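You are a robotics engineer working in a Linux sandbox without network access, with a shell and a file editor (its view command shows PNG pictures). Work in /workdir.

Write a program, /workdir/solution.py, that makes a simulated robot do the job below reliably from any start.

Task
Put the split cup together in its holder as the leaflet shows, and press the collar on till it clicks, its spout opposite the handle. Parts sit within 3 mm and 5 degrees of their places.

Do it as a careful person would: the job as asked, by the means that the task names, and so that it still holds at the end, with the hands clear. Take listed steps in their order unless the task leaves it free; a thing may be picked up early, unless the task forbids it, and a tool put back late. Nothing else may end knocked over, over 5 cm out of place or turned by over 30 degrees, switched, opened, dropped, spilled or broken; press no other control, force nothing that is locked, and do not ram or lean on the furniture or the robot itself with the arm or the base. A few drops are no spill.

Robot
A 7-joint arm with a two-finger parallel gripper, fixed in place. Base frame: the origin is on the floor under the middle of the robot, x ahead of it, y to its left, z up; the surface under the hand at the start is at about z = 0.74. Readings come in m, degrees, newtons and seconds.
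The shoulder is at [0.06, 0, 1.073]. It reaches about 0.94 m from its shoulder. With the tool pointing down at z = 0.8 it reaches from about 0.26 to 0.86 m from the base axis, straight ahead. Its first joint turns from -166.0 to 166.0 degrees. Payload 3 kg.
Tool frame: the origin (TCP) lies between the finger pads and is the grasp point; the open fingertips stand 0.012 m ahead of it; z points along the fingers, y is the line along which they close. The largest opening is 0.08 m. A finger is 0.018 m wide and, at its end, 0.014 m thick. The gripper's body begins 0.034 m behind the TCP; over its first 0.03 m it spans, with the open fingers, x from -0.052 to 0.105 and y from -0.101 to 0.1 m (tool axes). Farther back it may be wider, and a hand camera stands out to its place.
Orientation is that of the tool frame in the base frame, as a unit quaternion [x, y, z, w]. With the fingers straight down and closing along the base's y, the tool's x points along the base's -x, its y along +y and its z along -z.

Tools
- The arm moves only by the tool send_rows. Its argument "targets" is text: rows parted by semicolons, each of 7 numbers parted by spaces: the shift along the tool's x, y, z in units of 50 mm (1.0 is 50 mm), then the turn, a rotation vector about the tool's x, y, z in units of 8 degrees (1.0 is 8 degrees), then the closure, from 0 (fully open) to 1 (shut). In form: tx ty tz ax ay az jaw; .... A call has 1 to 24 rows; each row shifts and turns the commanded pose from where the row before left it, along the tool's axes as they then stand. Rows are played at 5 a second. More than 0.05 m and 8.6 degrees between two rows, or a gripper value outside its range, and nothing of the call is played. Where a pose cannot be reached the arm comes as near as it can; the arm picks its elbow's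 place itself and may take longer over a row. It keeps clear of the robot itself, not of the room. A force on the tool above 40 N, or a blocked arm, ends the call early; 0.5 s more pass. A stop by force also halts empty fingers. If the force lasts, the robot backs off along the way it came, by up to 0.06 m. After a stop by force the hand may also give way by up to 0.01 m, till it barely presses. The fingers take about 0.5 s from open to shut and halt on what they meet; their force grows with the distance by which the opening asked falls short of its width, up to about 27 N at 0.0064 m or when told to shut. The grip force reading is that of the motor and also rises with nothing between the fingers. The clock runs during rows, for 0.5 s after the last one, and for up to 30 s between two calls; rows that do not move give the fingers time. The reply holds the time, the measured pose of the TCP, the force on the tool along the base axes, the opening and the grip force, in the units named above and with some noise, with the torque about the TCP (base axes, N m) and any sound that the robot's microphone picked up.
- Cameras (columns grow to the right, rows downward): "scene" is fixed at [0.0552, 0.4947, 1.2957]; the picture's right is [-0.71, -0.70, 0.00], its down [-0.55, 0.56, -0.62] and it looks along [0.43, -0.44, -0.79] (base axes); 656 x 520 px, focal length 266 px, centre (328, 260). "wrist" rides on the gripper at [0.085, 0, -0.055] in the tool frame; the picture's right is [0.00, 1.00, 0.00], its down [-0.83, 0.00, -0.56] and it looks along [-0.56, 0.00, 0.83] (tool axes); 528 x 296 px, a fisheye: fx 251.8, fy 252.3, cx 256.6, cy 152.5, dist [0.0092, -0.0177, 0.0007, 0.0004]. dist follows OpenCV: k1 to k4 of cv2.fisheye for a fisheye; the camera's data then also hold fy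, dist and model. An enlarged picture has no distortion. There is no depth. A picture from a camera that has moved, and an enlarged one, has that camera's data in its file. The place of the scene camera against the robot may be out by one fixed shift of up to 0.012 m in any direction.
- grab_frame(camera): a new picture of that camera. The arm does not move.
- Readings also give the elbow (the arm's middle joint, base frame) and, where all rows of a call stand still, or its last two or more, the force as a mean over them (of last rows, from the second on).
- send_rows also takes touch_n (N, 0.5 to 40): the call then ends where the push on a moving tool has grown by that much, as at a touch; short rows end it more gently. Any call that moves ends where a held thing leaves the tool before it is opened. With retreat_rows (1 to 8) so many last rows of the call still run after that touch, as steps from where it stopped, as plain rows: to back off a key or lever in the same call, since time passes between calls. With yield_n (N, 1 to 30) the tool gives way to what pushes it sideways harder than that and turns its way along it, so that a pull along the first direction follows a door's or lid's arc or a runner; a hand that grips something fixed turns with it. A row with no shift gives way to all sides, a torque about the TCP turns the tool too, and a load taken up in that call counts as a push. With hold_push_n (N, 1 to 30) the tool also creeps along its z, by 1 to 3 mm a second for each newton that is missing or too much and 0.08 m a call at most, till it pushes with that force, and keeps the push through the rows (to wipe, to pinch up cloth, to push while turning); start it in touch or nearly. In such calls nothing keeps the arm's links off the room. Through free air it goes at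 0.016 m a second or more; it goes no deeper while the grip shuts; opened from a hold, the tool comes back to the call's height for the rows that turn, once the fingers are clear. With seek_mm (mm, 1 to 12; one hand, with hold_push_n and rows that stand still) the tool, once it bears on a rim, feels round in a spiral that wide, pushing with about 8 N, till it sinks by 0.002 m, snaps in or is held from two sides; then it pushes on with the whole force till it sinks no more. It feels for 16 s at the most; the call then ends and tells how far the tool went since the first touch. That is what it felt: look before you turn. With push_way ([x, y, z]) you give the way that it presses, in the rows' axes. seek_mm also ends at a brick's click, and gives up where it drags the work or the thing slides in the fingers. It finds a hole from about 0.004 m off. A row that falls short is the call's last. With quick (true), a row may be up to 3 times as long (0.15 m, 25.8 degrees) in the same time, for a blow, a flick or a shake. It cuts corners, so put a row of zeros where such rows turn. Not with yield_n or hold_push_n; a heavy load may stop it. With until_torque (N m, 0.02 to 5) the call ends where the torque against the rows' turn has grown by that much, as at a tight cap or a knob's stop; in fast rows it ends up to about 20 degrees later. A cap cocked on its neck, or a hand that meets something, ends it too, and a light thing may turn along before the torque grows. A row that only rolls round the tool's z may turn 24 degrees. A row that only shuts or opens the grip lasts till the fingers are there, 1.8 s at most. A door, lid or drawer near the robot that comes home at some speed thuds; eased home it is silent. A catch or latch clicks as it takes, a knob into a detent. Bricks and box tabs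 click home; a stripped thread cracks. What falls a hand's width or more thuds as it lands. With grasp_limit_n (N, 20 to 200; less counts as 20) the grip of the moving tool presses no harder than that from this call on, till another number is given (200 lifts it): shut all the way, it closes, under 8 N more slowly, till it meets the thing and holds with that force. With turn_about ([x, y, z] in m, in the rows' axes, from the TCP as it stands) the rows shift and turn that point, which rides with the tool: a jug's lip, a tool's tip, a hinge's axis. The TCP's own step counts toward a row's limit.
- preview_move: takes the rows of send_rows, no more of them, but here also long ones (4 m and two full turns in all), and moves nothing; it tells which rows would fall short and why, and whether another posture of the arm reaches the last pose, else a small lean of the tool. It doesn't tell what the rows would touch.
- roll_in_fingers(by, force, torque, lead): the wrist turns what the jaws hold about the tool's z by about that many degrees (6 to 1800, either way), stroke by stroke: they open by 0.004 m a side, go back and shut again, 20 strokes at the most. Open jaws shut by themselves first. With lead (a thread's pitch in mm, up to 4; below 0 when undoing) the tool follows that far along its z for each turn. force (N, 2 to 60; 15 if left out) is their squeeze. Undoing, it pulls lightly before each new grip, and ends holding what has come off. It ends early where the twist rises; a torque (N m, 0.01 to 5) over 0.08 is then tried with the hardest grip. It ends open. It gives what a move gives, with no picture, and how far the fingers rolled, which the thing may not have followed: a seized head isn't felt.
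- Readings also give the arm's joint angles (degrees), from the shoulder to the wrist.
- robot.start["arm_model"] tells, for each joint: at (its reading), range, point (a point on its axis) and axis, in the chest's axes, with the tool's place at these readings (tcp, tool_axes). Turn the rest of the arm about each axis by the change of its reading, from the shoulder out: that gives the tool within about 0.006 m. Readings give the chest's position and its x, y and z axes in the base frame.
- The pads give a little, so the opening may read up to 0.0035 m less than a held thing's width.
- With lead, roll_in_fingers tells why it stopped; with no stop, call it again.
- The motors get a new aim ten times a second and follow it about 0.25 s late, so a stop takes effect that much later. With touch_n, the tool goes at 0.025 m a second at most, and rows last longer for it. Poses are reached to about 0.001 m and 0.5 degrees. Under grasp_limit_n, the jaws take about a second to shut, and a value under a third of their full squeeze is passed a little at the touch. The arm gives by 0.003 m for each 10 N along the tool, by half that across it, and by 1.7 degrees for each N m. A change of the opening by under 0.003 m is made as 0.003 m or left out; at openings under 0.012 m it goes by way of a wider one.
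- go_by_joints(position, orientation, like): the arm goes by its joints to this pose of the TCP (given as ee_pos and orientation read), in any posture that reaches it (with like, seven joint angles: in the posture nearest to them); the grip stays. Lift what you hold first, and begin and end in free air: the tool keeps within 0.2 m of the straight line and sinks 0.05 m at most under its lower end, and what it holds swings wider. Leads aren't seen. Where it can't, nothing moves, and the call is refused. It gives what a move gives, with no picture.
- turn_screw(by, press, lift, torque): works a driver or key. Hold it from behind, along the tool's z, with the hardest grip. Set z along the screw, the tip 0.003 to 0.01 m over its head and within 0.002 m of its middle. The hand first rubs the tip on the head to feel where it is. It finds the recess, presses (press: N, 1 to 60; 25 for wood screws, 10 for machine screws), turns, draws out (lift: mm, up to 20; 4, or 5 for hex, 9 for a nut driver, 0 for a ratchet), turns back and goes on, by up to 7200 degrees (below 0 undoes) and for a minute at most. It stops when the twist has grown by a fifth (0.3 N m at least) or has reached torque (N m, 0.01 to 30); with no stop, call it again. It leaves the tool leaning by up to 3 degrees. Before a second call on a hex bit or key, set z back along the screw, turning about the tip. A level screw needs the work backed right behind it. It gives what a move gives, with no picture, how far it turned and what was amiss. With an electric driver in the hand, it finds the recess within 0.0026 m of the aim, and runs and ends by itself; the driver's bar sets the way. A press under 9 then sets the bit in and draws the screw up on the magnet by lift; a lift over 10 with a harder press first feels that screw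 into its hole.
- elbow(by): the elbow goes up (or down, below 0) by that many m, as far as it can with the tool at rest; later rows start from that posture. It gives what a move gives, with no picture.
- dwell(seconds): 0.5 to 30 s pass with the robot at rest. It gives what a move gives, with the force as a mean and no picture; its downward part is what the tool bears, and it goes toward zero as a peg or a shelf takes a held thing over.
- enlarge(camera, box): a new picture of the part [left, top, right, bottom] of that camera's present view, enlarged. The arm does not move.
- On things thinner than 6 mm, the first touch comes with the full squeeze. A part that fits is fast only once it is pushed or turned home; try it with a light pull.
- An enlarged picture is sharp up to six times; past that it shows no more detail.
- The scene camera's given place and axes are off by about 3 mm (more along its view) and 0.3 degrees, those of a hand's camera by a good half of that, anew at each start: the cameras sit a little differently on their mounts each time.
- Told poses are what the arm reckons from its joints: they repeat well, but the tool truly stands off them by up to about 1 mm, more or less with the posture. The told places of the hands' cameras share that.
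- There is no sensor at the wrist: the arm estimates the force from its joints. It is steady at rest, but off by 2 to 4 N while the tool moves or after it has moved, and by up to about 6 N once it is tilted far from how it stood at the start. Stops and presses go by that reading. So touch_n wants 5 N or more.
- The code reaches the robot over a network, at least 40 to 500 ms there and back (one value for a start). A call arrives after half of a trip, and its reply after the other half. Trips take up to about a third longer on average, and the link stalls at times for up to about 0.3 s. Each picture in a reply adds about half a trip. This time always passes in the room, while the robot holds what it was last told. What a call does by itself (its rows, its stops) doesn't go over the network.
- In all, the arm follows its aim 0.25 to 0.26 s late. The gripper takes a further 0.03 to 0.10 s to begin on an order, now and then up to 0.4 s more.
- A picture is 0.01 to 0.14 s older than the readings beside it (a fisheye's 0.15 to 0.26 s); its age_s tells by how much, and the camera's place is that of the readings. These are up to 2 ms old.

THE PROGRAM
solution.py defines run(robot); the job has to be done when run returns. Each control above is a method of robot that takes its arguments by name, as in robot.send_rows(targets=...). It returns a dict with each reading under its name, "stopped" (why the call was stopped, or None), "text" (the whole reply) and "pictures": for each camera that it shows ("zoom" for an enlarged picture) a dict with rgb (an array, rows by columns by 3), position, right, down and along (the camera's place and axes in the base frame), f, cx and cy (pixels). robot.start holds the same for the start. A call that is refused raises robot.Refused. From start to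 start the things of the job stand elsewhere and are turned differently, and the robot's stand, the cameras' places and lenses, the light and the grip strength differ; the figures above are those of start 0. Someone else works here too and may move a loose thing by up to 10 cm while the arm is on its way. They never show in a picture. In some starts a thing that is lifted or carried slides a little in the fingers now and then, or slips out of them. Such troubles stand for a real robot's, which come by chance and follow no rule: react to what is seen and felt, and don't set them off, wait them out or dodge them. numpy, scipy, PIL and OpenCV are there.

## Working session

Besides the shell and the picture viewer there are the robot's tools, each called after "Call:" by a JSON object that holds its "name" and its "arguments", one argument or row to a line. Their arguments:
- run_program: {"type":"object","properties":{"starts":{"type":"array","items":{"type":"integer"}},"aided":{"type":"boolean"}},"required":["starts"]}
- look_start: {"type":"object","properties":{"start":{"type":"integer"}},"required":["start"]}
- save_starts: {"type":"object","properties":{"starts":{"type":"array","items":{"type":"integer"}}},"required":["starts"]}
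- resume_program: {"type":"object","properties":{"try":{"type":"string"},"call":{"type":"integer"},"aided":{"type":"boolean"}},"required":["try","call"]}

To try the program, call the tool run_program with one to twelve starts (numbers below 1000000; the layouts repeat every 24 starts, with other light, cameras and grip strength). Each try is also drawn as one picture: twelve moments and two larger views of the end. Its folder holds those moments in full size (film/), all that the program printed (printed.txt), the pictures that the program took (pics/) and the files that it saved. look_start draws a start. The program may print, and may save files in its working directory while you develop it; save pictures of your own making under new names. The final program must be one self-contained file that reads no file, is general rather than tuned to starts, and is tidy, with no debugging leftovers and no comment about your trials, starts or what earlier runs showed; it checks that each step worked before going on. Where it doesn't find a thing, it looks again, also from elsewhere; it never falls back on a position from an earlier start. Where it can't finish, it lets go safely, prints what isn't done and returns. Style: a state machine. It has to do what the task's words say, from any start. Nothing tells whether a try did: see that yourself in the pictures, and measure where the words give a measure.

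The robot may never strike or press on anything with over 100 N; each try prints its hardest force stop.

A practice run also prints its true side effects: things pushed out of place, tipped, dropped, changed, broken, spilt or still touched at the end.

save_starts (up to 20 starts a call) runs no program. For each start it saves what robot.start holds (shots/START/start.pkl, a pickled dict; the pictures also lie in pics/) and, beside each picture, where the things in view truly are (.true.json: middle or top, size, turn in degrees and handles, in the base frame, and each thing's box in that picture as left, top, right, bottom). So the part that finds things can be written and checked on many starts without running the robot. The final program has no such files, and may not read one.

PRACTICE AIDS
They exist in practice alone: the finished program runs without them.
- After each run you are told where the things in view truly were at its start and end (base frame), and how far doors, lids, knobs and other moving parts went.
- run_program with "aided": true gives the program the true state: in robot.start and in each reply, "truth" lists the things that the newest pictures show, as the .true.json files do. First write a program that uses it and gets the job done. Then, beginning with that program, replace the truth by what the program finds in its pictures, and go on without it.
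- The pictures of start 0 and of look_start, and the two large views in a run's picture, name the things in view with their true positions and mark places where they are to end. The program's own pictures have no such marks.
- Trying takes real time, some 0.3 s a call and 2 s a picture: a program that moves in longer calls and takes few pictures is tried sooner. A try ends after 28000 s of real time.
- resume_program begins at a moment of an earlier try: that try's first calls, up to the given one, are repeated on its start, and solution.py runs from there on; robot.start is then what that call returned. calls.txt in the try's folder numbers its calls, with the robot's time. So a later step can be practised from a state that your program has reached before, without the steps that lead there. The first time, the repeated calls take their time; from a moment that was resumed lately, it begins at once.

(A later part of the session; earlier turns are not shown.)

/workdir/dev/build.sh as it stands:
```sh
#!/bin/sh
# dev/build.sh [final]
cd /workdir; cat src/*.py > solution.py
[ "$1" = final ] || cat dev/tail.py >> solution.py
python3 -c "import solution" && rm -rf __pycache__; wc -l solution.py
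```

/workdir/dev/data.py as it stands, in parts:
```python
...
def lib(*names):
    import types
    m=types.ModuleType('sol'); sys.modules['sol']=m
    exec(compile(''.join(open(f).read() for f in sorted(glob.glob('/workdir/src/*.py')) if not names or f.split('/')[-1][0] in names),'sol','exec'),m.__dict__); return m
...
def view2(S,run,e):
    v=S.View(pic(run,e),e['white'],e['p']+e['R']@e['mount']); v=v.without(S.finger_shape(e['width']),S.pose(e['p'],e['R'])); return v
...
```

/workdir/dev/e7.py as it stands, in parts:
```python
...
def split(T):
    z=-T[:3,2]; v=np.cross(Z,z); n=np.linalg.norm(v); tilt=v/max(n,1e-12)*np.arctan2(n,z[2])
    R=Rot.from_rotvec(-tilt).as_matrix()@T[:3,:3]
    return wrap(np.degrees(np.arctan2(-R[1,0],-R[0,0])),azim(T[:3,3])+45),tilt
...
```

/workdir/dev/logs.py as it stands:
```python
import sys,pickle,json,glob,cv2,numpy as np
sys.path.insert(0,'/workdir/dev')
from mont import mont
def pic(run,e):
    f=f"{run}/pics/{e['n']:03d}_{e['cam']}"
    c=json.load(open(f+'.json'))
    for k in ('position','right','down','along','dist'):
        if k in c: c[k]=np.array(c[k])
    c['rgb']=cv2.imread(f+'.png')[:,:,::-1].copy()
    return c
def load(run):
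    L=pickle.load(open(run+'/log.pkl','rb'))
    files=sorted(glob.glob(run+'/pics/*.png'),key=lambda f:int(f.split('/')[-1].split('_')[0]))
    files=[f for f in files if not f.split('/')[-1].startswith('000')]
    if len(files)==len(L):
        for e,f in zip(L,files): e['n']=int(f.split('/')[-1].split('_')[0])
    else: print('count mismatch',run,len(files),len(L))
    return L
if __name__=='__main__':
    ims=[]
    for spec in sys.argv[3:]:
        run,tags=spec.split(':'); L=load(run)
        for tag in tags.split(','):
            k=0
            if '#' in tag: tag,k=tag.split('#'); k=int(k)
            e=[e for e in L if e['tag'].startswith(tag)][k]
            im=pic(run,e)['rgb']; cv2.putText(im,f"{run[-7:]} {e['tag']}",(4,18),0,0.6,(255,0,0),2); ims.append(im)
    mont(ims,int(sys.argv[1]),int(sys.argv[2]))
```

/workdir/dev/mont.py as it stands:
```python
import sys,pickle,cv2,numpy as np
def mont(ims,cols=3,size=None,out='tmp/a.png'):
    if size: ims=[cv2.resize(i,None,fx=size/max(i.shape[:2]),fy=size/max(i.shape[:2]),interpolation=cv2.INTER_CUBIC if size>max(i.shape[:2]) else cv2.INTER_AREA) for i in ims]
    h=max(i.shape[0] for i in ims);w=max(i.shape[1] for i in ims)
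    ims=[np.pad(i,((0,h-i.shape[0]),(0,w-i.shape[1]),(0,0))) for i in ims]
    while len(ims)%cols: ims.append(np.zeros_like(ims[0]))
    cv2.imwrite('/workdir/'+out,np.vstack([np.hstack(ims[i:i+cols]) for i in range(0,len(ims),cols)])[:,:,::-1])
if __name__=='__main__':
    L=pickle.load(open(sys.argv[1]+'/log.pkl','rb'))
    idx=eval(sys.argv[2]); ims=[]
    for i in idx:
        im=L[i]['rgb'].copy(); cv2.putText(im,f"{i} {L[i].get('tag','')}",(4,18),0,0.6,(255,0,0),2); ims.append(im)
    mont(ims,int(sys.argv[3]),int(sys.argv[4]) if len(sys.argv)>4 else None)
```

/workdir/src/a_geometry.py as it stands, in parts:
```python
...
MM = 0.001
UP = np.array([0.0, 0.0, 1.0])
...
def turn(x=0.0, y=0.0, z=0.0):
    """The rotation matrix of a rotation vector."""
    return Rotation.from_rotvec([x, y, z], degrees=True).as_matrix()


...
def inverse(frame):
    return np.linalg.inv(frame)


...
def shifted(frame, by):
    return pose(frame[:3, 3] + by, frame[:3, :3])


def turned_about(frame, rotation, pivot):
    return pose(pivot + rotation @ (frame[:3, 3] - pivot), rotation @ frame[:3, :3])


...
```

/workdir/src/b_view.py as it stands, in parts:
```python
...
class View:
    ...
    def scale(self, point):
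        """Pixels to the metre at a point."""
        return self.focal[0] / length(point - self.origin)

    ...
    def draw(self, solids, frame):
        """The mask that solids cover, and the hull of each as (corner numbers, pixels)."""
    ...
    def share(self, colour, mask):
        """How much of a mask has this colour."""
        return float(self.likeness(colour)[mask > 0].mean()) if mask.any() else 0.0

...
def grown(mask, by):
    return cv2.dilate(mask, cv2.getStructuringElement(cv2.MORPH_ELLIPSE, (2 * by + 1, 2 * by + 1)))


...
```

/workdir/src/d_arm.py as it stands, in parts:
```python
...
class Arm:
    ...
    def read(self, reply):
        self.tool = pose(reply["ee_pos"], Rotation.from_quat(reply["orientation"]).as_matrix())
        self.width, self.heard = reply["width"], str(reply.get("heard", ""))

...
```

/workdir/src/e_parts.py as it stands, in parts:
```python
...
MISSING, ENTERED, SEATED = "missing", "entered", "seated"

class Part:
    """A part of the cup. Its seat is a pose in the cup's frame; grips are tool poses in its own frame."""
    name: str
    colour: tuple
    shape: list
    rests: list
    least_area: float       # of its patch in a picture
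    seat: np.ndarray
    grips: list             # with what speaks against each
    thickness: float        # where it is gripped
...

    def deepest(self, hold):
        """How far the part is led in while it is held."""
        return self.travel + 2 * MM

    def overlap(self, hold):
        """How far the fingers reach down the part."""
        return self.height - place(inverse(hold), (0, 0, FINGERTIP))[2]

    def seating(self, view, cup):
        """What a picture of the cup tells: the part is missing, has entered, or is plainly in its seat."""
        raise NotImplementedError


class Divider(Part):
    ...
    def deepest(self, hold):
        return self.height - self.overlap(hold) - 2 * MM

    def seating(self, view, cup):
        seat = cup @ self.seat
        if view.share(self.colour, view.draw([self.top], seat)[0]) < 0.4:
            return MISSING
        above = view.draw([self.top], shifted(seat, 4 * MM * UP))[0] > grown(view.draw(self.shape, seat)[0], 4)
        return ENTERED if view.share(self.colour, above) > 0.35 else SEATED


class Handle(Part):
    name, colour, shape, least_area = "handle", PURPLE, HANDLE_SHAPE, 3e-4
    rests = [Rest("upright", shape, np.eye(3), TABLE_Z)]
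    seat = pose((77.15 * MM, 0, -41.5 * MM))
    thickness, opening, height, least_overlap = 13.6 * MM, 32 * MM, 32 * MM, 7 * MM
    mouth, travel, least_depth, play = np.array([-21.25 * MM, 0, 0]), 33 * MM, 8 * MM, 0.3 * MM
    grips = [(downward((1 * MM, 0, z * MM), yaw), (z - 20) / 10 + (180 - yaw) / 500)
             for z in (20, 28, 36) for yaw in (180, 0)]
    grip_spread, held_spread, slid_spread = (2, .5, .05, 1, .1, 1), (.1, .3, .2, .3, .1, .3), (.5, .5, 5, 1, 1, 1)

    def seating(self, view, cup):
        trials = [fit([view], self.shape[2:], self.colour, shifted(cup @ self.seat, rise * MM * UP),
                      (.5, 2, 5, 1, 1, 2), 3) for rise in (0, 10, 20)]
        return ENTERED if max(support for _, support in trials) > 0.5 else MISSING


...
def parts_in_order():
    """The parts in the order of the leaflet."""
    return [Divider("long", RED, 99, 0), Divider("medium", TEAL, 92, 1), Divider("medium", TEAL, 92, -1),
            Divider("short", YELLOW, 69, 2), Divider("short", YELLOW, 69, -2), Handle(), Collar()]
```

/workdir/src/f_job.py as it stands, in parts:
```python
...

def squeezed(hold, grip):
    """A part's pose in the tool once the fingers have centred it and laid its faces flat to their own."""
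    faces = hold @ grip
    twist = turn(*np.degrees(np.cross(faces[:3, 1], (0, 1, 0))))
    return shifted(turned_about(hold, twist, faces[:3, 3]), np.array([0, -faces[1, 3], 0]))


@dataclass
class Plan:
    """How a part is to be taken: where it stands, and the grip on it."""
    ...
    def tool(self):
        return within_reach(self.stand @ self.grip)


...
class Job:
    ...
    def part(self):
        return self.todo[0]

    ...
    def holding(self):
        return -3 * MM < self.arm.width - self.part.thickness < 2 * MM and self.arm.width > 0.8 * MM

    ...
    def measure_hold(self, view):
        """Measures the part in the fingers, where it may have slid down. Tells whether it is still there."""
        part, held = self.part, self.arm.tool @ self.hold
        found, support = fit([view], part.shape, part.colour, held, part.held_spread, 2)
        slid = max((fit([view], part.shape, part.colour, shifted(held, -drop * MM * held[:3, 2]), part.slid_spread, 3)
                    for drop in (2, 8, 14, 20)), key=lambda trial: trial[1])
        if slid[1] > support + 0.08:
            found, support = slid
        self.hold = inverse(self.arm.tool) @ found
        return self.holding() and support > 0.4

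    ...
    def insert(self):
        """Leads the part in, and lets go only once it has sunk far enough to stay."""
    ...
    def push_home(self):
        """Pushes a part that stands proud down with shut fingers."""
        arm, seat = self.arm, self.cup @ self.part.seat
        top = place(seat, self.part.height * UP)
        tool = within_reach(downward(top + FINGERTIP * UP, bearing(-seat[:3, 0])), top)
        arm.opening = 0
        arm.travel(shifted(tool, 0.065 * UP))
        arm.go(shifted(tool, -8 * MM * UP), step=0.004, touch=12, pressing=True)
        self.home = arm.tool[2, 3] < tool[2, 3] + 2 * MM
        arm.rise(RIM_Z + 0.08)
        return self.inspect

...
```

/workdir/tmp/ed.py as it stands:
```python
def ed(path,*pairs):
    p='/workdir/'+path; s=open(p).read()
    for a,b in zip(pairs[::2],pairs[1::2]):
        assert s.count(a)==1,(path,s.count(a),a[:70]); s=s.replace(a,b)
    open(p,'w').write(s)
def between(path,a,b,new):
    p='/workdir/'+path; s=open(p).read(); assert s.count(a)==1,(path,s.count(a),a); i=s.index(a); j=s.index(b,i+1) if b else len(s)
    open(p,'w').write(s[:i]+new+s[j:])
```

View /workdir/runs/024_start43/film.png

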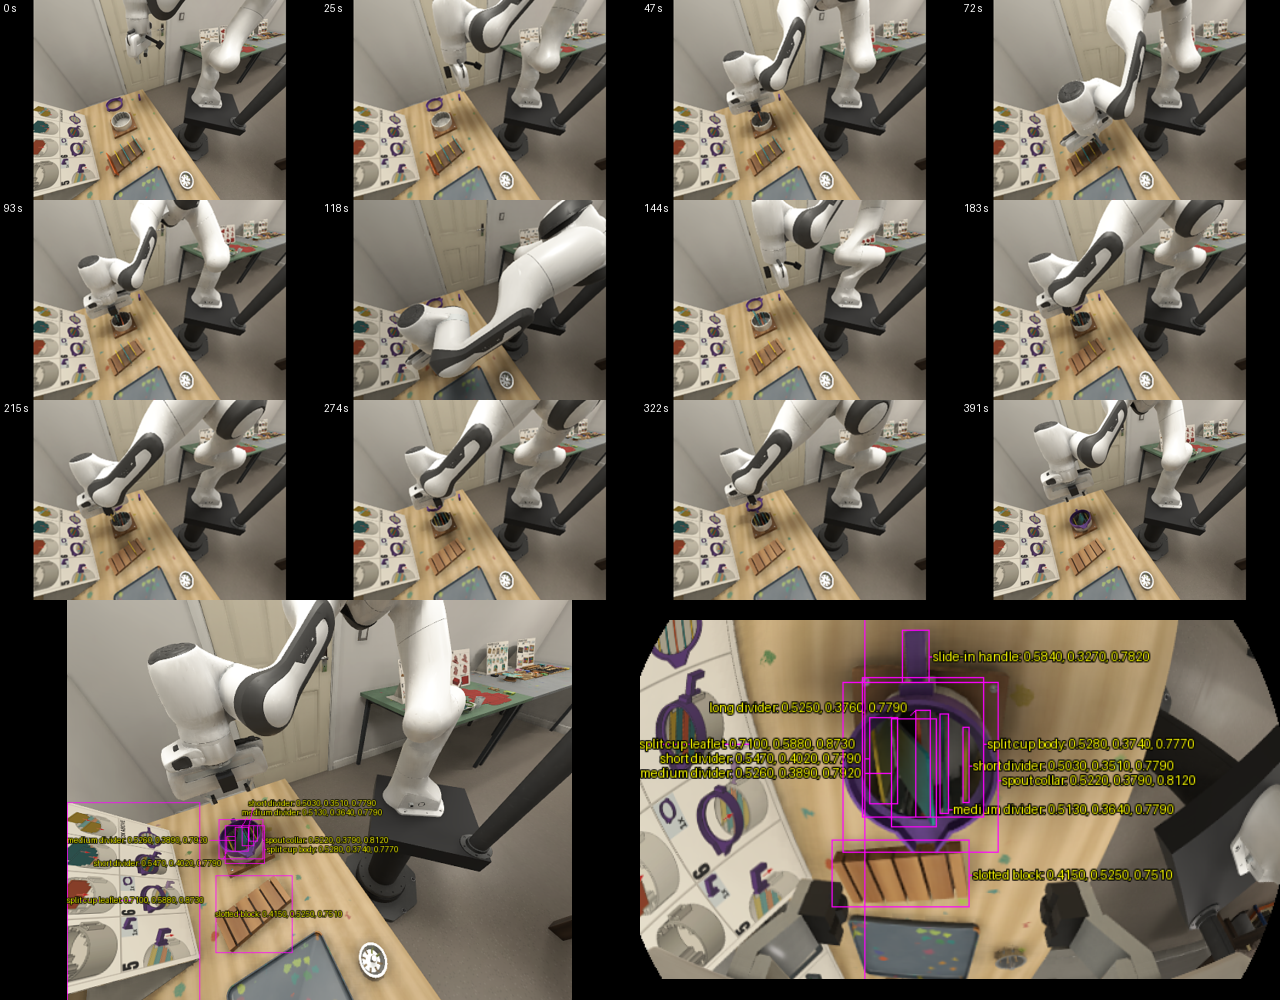

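```bash
cd /workdir; python3 dev/logs.py 3 600 "runs/024_start43:grasp medium#0,lift medium#0,align medium#0,align medium#1,inspect medium#0,inspect medium#1"; sed -n 1,20p runs/024_start43/out.txt
```

```text
get_ready long divider #0 t0
survey long divider #0 t0
gauge long divider #6 t5
   cup [524.8, 375.6] -45.0 mount [-0.8, 2.3, -0.7]
inspect long divider #13 t19
   cup [524.6, 375.6] -45.06 mount [-0.8, 2.3, -0.7]
find long divider #15 t21
   sight upright [483.0, 586.0, 783.0] 90.0 0.61
approach long divider #17 t25
   sight upright [452.0, 582.0, 775.0] 146.0 0.67
   grip [0.0, 0.0, 40.0] 180.0 lean 0.6
approach long divider #19 t29
   sight upright [453.0, 582.0, 775.0] 146.0 0.75
   grip [0.0, 0.0, 40.0] 180.0 lean 0.1
grasp long divider #21 t33
   hold [-0.7, -0.0, -0.4, -0.0, -0.1, -0.0] w 0.0025 sup 0.59 ov 29.6
lift long divider #25 t40
   hold [-0.7, -0.0, -0.5, -0.6, -0.0, -0.3] w 0.0025 sup 0.52 ov 29.5
align long divider #28 t44
   hold [-0.7, 1.9, -0.8, 0.4, -0.1, -1.2] w 0.0025 sup 0.63 ov 29.2
```

View /workdir/tmp/a.png

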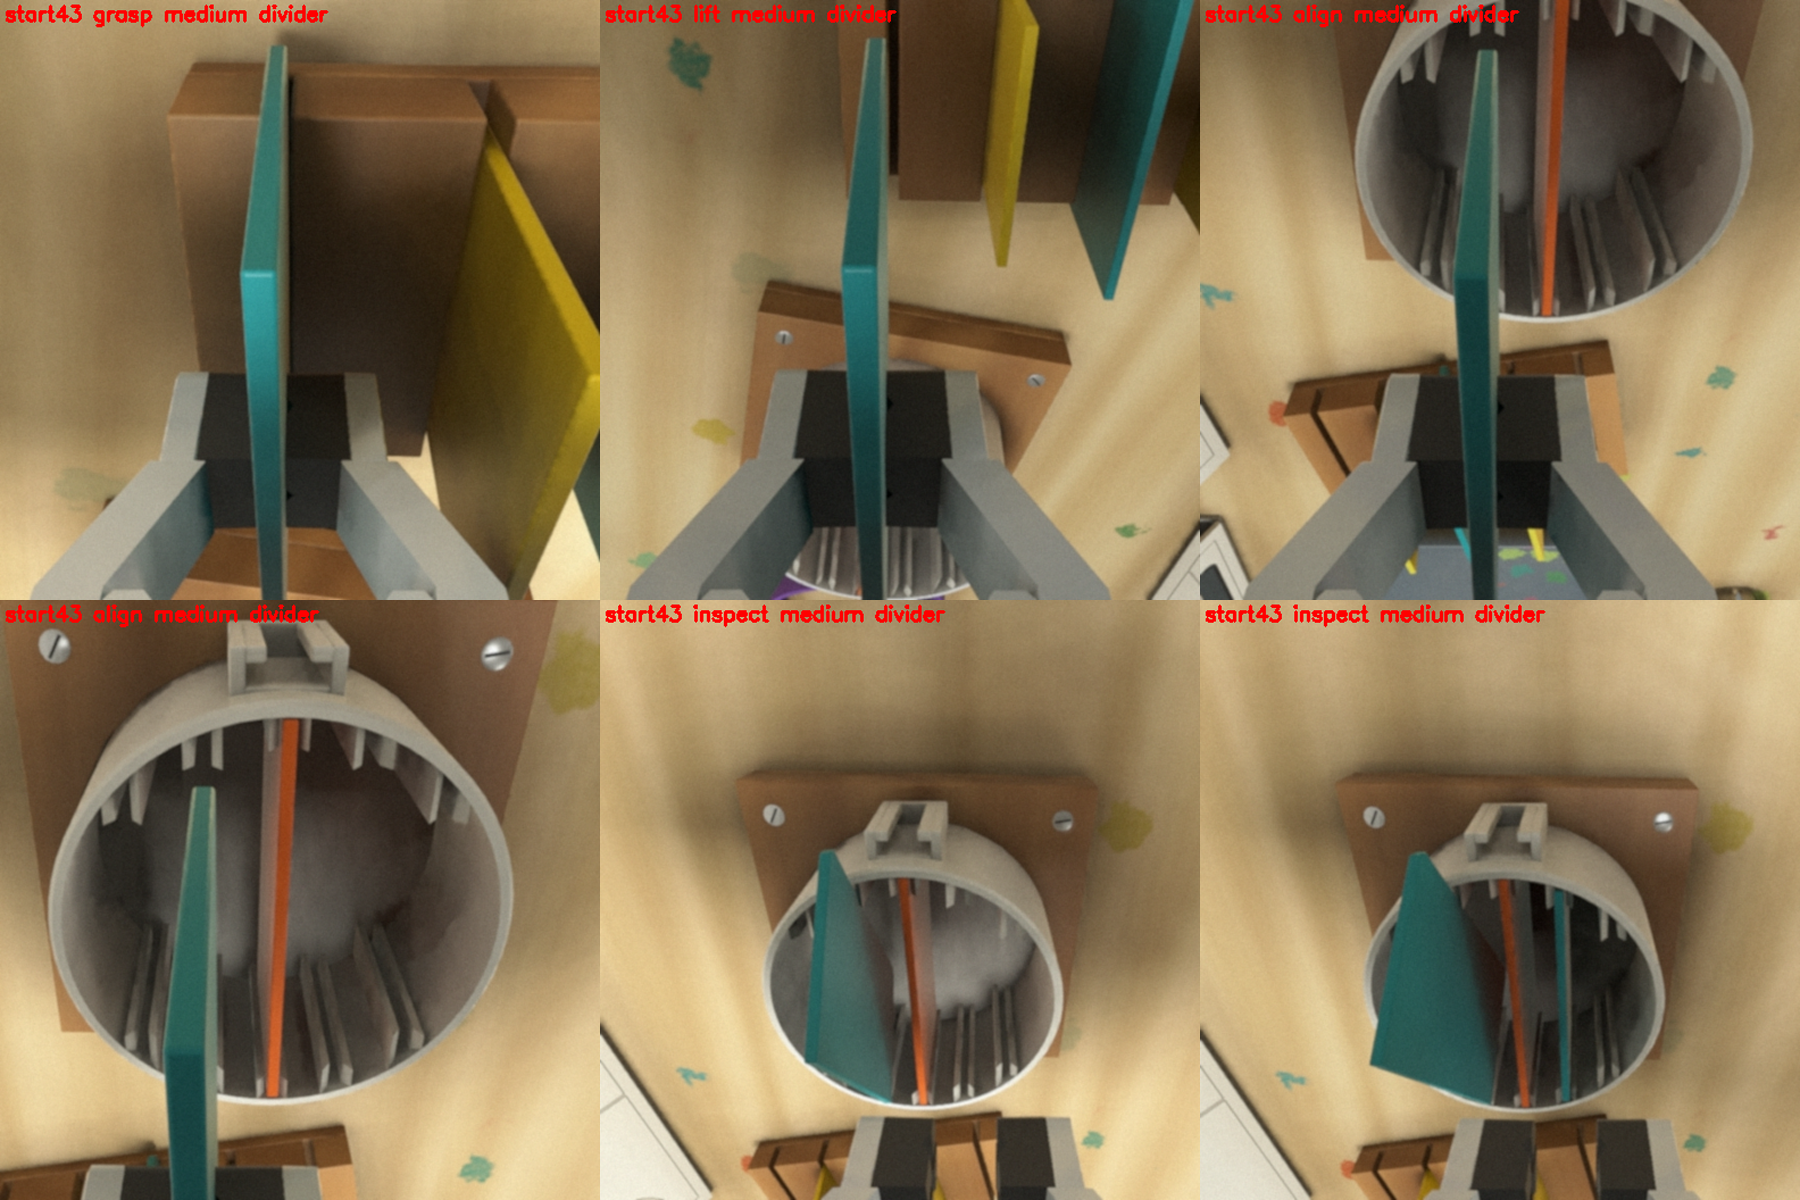

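```bash
cd /workdir; cat > tmp/h1.py <<'EOF'
import glob,re,numpy as np
for run in sorted(glob.glob('runs/02[34]_*')):
    L=open(run+'/out.txt').read().splitlines(); st=''; H=[]; M=None; yaws=[]
    for l in L:
        if not l.startswith(' '): st=l
        if 'mount' in l and M is None: M=eval(l.split('mount')[1])
        if l.strip().startswith('cup'): yaws.append(float(l.split(']')[1].split()[0]))
        if l.strip().startswith('hold') and st.startswith('align') and 'divider' in st: H.append(eval(l[l.index('['):l.index(']')+1]))
    H=np.array(H)[:5]
    print(run[-7:],M,'y',H[:,1],'rx',H[:,3],'rz',H[:,5],'cupyaw',np.round(np.array(yaws[1:])-yaws[1],1))
EOF
python3 tmp/h1.py
```

```text
start25 [1.4, 1.6, -3.4] y [ 0.5 -0.   0.1 -0.   0. ] rx [-0.1 -0.3 -0.4 -0.2 -0.4] rz [-0.4  0.1 -0.1  0.  -0.1] cupyaw [0.  0.3 0.1 0.2 0.4 0.3 0.6]
start29 [-2.9, -1.6, 2.5] y [-0.1 -0.2 -0.1  0.   0.2] rx [0.4 0.  0.1 0.  0.1] rz [ 0.5  0.2  0.2  0.  -0.1] cupyaw [ 0.  -0.3 -0.3 -0.2 -0.4 -0.4 -0.4 -0.4 -0.4]
start30 [0.8, 1.7, 0.1] y [ 0.1 -0.1 -0.1 -0.1 -0. ] rx [-0.  -0.  -0.1  0.   0. ] rz [-0.1 -0.  -0.1 -0.  -0.1] cupyaw [0.  0.  0.1 0.3 0.4 0.4 0.4 0.4 0.4]
start31 [0.5, -0.3, -2.8] y [ 0.2  0.   0.1 -0.1 -0.1] rx [ 0.4  0.   0.1 -0.1 -0. ] rz [ 0.   0.  -0.   0.   0.1] cupyaw [ 0.  -0.1 -0.   0.   0.   0.2  0.2  0.2  0.2]
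start32 [0.1, 1.6, 0.3] y [ 0.2 -0.2 -0.1 -0.3 -0.2] rx [-0.1 -0.1 -0.2 -0.1 -0.1] rz [-0.3  0.2  0.   0.2 -0.1] cupyaw [0.  0.6 0.5 0.8 0.4 0.7 0.7 0.7 0.7]
start33 [-1.0, -1.4, 1.6] y [ 0.4  0.2  0.3 -0.1 -0. ] rx [ 0.4 -0.2 -0.3 -0.4 -0.4] rz [ 0.3 -0.2 -0.2 -0.1 -0.1] cupyaw [ 0.  -0.5 -0.3 -0.3 -0.8 -0.6 -0.6 -0.6 -0.6]
start34 [0.7, 1.3, 1.2] y [-0.1 -0.3 -0.1 -0.1 -0.2] rx [-0.  -0.   0.   0.1 -0. ] rz [-0.1 -0.  -0.1  0.  -0.1] cupyaw [0.  0.2 0.2 0.1 0.2 0.2 0.2 0.2 0.2]
start39 [2.3, -0.6, -2.1] y [ 0.2 -0.1 -0.3 -0.1 -0.1] rx [ 0.2 -0.2 -0.3 -0.2 -0.3] rz [ 0.1 -0.1 -0.1 -0.1 -0.1] cupyaw [ 0.  -0.1 -0.1  0.   0.1  0.1 -0.7 -0.7 -0.7]
start25 [1.2, 1.5, -3.3] y [0.8 0.1 0.  0.1 0.1] rx [-0.1 -0.3 -0.4 -0.1 -0.3] rz [-0.6  0.  -0.   0.1 -0.1] cupyaw [0.  0.5 0.6 0.5 0.3 0.3 0.1 1.2 1.2 1.2]
start35 [0.8, -0.6, 1.2] y [ 0.1 -0.   0.  -0.1 -0.1] rx [ 0.3 -0.1 -0.1  0.1 -0. ] rz [ 0.1 -0.1 -0.2 -0.1 -0.1] cupyaw [ 0.  -0.1  0.2  0.3  0.2  0.2  0.2  0.2  0.2]
start36 [0.0, 0.7, 0.7] y [ 0.  -0.2 -0.2  0.  -0.1] rx [-0.2 -0.2 -0.2 -0.1 -0.2] rz [ 0.   0.1  0.1  0.  -0.1] cupyaw [0.  0.1 0.1 0.3 0.2 0.6 0.7 0.5 0.5 0.5]
start38 [0.9, 0.2, -2.9] y [ 0.3  0.2 -0.1  0.3  0. ] rx [-0.1 -0.3 -0.3 -0.1 -0.2] rz [0.3 0.1 0.2 0.2 0.1] cupyaw [ 0.  -0.   0.  -0.1 -0.1 -0.2 -0.2 -0.2 -0.2]
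start40 [-1.7, -1.2, 1.0] y [-0.8 -0.7 -0.2 -0.5 -0.6] rx [ 0.6  0.3  0.2  0.1 -0.1] rz [ 1.   0.2 -0.1  0.3  0.3] cupyaw [ 0.  -1.2 -1.4 -1.2 -1.6 -1.5 -1.5 -1.5 -1.5]
start41 [2.4, -1.1, -2.3] y [ 0.3  0.1  0.1  0.1 -0. ] rx [ 0.6  0.1  0.1  0.1 -0.1] rz [ 0.3 -0.1  0.1  0.1 -0. ] cupyaw [ 0.  -0.2 -0.2 -0.2 -0.2 -0.2 -0.2 -0.2 -0.2]
start42 [-0.9, -1.0, 3.5] y [ 0.2 -0.  -0.1 -0.1 -0.1] rx [ 0.6  0.1 -0.1  0.  -0. ] rz [ 0.2  0.  -0.1 -0.1 -0.1] cupyaw [ 0.  -0.4 -0.2 -0.3 -0.3 -0.4 -0.4 -0.4 -0.4]
start43 [-0.8, 2.3, -0.7] y [1.9 2.4 1.  1.2 1.1] rx [ 0.4 -0.   0.2 -0.1 -0.1] rz [-1.2 -1.3 -0.5 -1.4 -1.4] cupyaw [0.  1.  1.1 1.3 3.  4.2 4.2 4.2 4.2 4.2]
start44 [2.1, -1.1, 1.2] y [ 0.2  0.1  0.1  0.  -0. ] rx [ 0.5 -0.  -0.  -0.1 -0.2] rz [ 0.4 -0.   0.1  0.1  0.1] cupyaw [ 0.  -0.3 -0.1 -0.1 -0.  -0.2 -0.2 -0.2 -0.2]
start45 [1.8, 0.3, -3.2] y [ 0.3  0.1 -0.1 -0.  -0.1] rx [0.4 0.1 0.  0.1 0. ] rz [-0.1 -0.1  0.   0.  -0. ] cupyaw [ 0.   0.  -0.1 -0.1 -0.1 -0.1 -0.1 -0.1 -0.1]
start46 [0.5, -1.1, -1.4] y [-0.  -0.2  0.  -0.  -0.1] rx [ 0.  -0.2 -0.  -0.1 -0.1] rz [-0.  -0.1 -0.1 -0.  -0. ] cupyaw [ 0.  -0.   0.1 -0.  -0.1 -0.1 -0.2 -0.2 -0.2]
start47 [0.2, 1.0, 1.8] y [ 0.1 -0.1 -0.2 -0.1 -0.1] rx [ 0.3 -0.  -0.   0.  -0. ] rz [ 0.  -0.  -0.  -0.1 -0.1] cupyaw [ 0.   0.1 -0.  -0.1  0.1  0.1  0.1  0.1  0.1]
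```

```bash
cd /workdir; cat > tmp/s1.py <<'EOF'
import sys,glob; sys.path.insert(0,'dev')
from data import *
S=lib()
def fits(p,view,cup,rise):
    frame=S.shifted(cup@p.seat,rise*S.MM*S.UP); px=view.scale(cup[:3,3])*S.MM
    top=view.draw([p.top],frame)[0]
    beside=S.grown(top,round(5*px))>S.grown(view.draw(p.shape,frame)[0],round(1.5*px))
    above=view.draw([p.top],S.shifted(frame,4*S.MM*S.UP))[0]>S.grown(view.draw(p.shape,frame)[0],4)
    return view.share(p.colour,top),view.share(p.colour,beside),view.share(p.colour,above)
P=S.parts_in_order()[:5]
for run in sorted(glob.glob('runs/02[34]_*')):
    L=load(run); E=[(i,e) for i,e in enumerate(L) if e['tag'].startswith('inspect') and 'collar' not in e['tag']]
    R=[]
    for k,(i,e) in enumerate(E):
        v=view2(S,run,e); cup=L[i+1]['cup']
        R.append([fits(p,v,cup,0) for p in P])
    R=np.array(R); on=np.array([[j<k for j in range(5)] for k in range(len(E))])
    print(run[-7:],v.size,'seated: top min %.2f beside max %.2f above max %.2f | missing top max %.2f'%(R[on][:,0].min(),R[on][:,1].max(),R[on][:,2].max(),R[~on][:,0].max()))
    if '43' in run: print(R[:,1])
EOF
python3 tmp/s1.py
```

```text
start25 (528, 528) seated: top min 0.72 beside max 0.00 above max 0.00 | missing top max 0.00
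start29 (528, 528) seated: top min 0.71 beside max 0.01 above max 0.00 | missing top max 0.00
start30 (528, 528) seated: top min 0.79 beside max 0.00 above max 0.00 | missing top max 0.00
start31 (528, 528) seated: top min 0.76 beside max 0.00 above max 0.00 | missing top max 0.00
start32 (528, 528) seated: top min 0.74 beside max 0.01 above max 0.00 | missing top max 0.00
start33 (528, 528) seated: top min 0.81 beside max 0.01 above max 0.00 | missing top max 0.00
start34 (528, 528) seated: top min 0.71 beside max 0.00 above max 0.00 | missing top max 0.00
start39 (528, 528) seated: top min 0.45 beside max 0.00 above max 0.00 | missing top max 0.00
start25 (528, 528) seated: top min 0.78 beside max 0.00 above max 0.00 | missing top max 0.00
start35 (528, 528) seated: top min 0.73 beside max 0.00 above max 0.00 | missing top max 0.00
start36 (528, 528) seated: top min 0.77 beside max 0.01 above max 0.00 | missing top max 0.00
start38 (528, 528) seated: top min 0.60 beside max 0.00 above max 0.00 | missing top max 0.00
start40 (528, 528) seated: top min 0.70 beside max 0.00 above max 0.00 | missing top max 0.00
start41 (528, 528) seated: top min 0.71 beside max 0.00 above max 0.00 | missing top max 0.00
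start42 (528, 528) seated: top min 0.71 beside max 0.00 above max 0.00 | missing top max 0.00
start43 (528, 528) seated: top min 0.52 beside max 0.81 above max 0.00 | missing top max 0.00
[[0.   0.   0.  ]
 [0.   0.   0.  ]
 [1.   0.81 0.  ]
 [1.   0.81 0.  ]
 [0.66 0.73 0.  ]
 [0.6  0.73 0.  ]
 [0.55 0.73 0.  ]
 [0.52 0.73 0.  ]]
start44 (528, 528) seated: top min 0.80 beside max 0.00 above max 0.00 | missing top max 0.00
start45 (528, 528) seated: top min 0.75 beside max 0.00 above max 0.00 | missing top max 0.00
start46 (528, 528) seated: top min 0.74 beside max 0.00 above max 0.00 | missing top max 0.00
start47 (528, 528) seated: top min 0.77 beside max 0.01 above max 0.00 | missing top max 0.00
```

```bash
cd /workdir; cat > tmp/p1.py <<'EOF'
import sys; sys.path.insert(0,'/workdir/tmp')
from ed import *
between('src/e_parts.py','''        seat = cup @ self.seat
        if view.share(self.colour, view.draw([self.top], seat)[0]) < 0.4:''','''class Handle(Part):''','''        millimetre = view.scale(cup[:3, 3]) * MM
        for rise in range(0, 50, 2):
            frame = shifted(cup @ self.seat, rise * MM * UP)
            top, higher = (view.draw([self.top], shifted(frame, by * MM * UP))[0] for by in (0, 4))
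            outside = grown(view.draw(self.shape, frame)[0], round(1.5 * millimetre)) == 0
            beside, above = (view.share(self.colour, mask * outside) for mask in (grown(top, round(5 * millimetre)), higher))
            if view.share(self.colour, top) > 0.25 and beside < 0.12 and above < 0.35:
                return ENTERED if rise else SEATED
        return MISSING


''')
ed('src/e_parts.py','''    def overlap(self, hold):''','''    def settled(self, hold, grip):
        """A measured hold, put right where the fingers fix it better than a picture does."""
        return hold

    def overlap(self, hold):''','''    def deepest(self, hold):
        return self.height - self.overlap(hold) - 2 * MM
''','''    def deepest(self, hold):
        return self.height - self.overlap(hold) - 2 * MM

    def settled(self, hold, grip):
        return squeezed(hold, grip)
''','''class Part:
''','''def squeezed(hold, grip):
    """A part's pose in the tool once the fingers have centred it and laid its faces flat to their own."""
    faces = hold @ grip
    twist = turn(*np.degrees(np.cross(faces[:3, 1], (0, 1, 0))))
    return shifted(turned_about(hold, twist, faces[:3, 3]), np.array([0, -faces[1, 3], 0]))


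class Part:
''')
between('src/f_job.py','def squeezed(hold, grip):','@dataclass\nclass Plan','')
ed('src/f_job.py','''        self.hold = inverse(self.arm.tool) @ found
        return self.holding()''','''        self.hold = part.settled(inverse(self.arm.tool) @ found, self.plan.grip)
        return self.holding()''')
EOF
cat tmp/ed.py; python3 tmp/p1.py; sed -n '/^class Divider/,/^class Handle/p' src/e_parts.py; cat > tmp/s2.py <<'EOF'
import sys,glob; sys.path.insert(0,'dev')
from data import *
S=lib()
P=S.parts_in_order()[:5]
for run in sorted(glob.glob('runs/02[34]_*')):
    L=load(run); E=[(i,e) for i,e in enumerate(L) if e['tag'].startswith('inspect') and 'collar' not in e['tag']]
    print(run[-7:],*[''.join(p.seating(view2(S,run,e),L[i+1]['cup'])[0] for p in P) for i,e in E])
EOF
python3 tmp/s2.py
```

```text
def ed(path,*pairs):
    p='/workdir/'+path; s=open(p).read()
    for a,b in zip(pairs[::2],pairs[1::2]):
        assert s.count(a)==1,(path,s.count(a),a[:70]); s=s.replace(a,b)
    open(p,'w').write(s)
def between(path,a,b,new):
    p='/workdir/'+path; s=open(p).read(); assert s.count(a)==1,(path,s.count(a),a); i=s.index(a); j=s.index(b,i+1) if b else len(s)
    open(p,'w').write(s[:i]+new+s[j:])
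class Divider(Part):
    thickness, opening, height, least_overlap = 3 * MM, 12 * MM, 58 * MM, 8 * MM
    mouth, travel, least_depth, play = np.zeros(3), 58 * MM, 8 * MM, 0.6 * MM
    least_area, alike = 1.2e-4, (0, 180)
    grips = [(downward((0, 0, 40 * MM), 180), 0), (downward((0, 0, 48 * MM), 180), 1)]
    grip_spread, held_spread, slid_spread = (2, 1, .05, 2, .1, 1), (.05, .5, .5, .5, .05, .5), (.05, 1, 5, 1, .05, 1)

    def __init__(self, kind, colour, size, slot):
        self.name, self.colour, self.shape = f"{kind} divider", colour, divider_shape(size)
        self.seat = pose((0, slot * 17 * MM, -58 * MM))
        self.top = box((-size / 2, size / 2), (-1.5, 1.5), (58,))
        above_block = [box((-size / 2, size / 2), (-1.5, 1.5), (16, 58))]
        self.rests = [Rest("upright", above_block, np.eye(3), TABLE_Z + 22 * MM, range(0, 180, 3),
                           (5, 5, 0.1, 2, 0.1, 8))]

    def deepest(self, hold):
        return self.height - self.overlap(hold) - 2 * MM

    def settled(self, hold, grip):
        return squeezed(hold, grip)

    def seating(self, view, cup):
        millimetre = view.scale(cup[:3, 3]) * MM
        for rise in range(0, 50, 2):
            frame = shifted(cup @ self.seat, rise * MM * UP)
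            top, higher = (view.draw([self.top], shifted(frame, by * MM * UP))[0] for by in (0, 4))
            outside = grown(view.draw(self.shape, frame)[0], round(1.5 * millimetre)) == 0
            beside, above = (view.share(self.colour, mask * outside) for mask in (grown(top, round(5 * millimetre)), higher))
            if view.share(self.colour, top) > 0.25 and beside < 0.12 and above < 0.35:
                return ENTERED if rise else SEATED
        return MISSING


class Handle(Part):
start25 mmmmm smmmm ssmmm sssmm ssssm sssss sssss
start29 mmmmm smmmm ssmmm sssmm ssssm sssss sssss
start30 mmmmm smmmm ssmmm sssmm ssssm sssss sssss
start31 mmmmm smmmm ssmmm sssmm ssssm sssss sssss
start32 mmmmm smmmm ssmmm sssmm ssssm sssss sssss
start33 mmmmm smmmm ssmmm sssmm ssssm sssss sssss
start34 mmmmm smmmm ssmmm sssmm ssssm sssss sssss
start39 mmmmm smmmm ssmmm sssmm ssssm sssss sssss
start25 mmmmm smmmm ssmmm sssmm ssssm sssss sssss sssss
start35 mmmmm smmmm ssmmm sssmm ssssm sssss sssss
start36 mmmmm smmmm ssmmm sssmm ssssm sssss sssss sssss
start38 mmmmm smmmm ssmmm sssmm ssssm sssss sssss
start40 mmmmm smmmm ssmmm sssmm ssssm sssss sssss
start41 mmmmm smmmm ssmmm sssmm ssssm sssss sssss
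start42 mmmmm smmmm ssmmm sssmm ssssm sssss sssss
start43 mmmmm smmmm semmm smsmm sessm sesss sesss sesss
start44 mmmmm smmmm ssmmm sssmm ssssm sssss sssss
start45 mmmmm smmmm ssmmm sssmm ssssm sssss sssss
start46 mmmmm smmmm ssmmm sssmm ssssm sssss sssss
start47 mmmmm smmmm ssmmm sssmm ssssm sssss sssss
```

```bash
cd /workdir; cat > tmp/p1.py <<'EOF'
import sys; sys.path.insert(0,'/workdir/tmp')
from ed import *
ed('src/f_job.py','''        self.home = arm.tool[2, 3] < tool[2, 3] + 2 * MM
''','''        self.home = isinstance(self.part, Handle) and arm.tool[2, 3] < tool[2, 3] + 2 * MM
''')
EOF
python3 tmp/p1.py; dev/build.sh
```

```text
1197 solution.py
```

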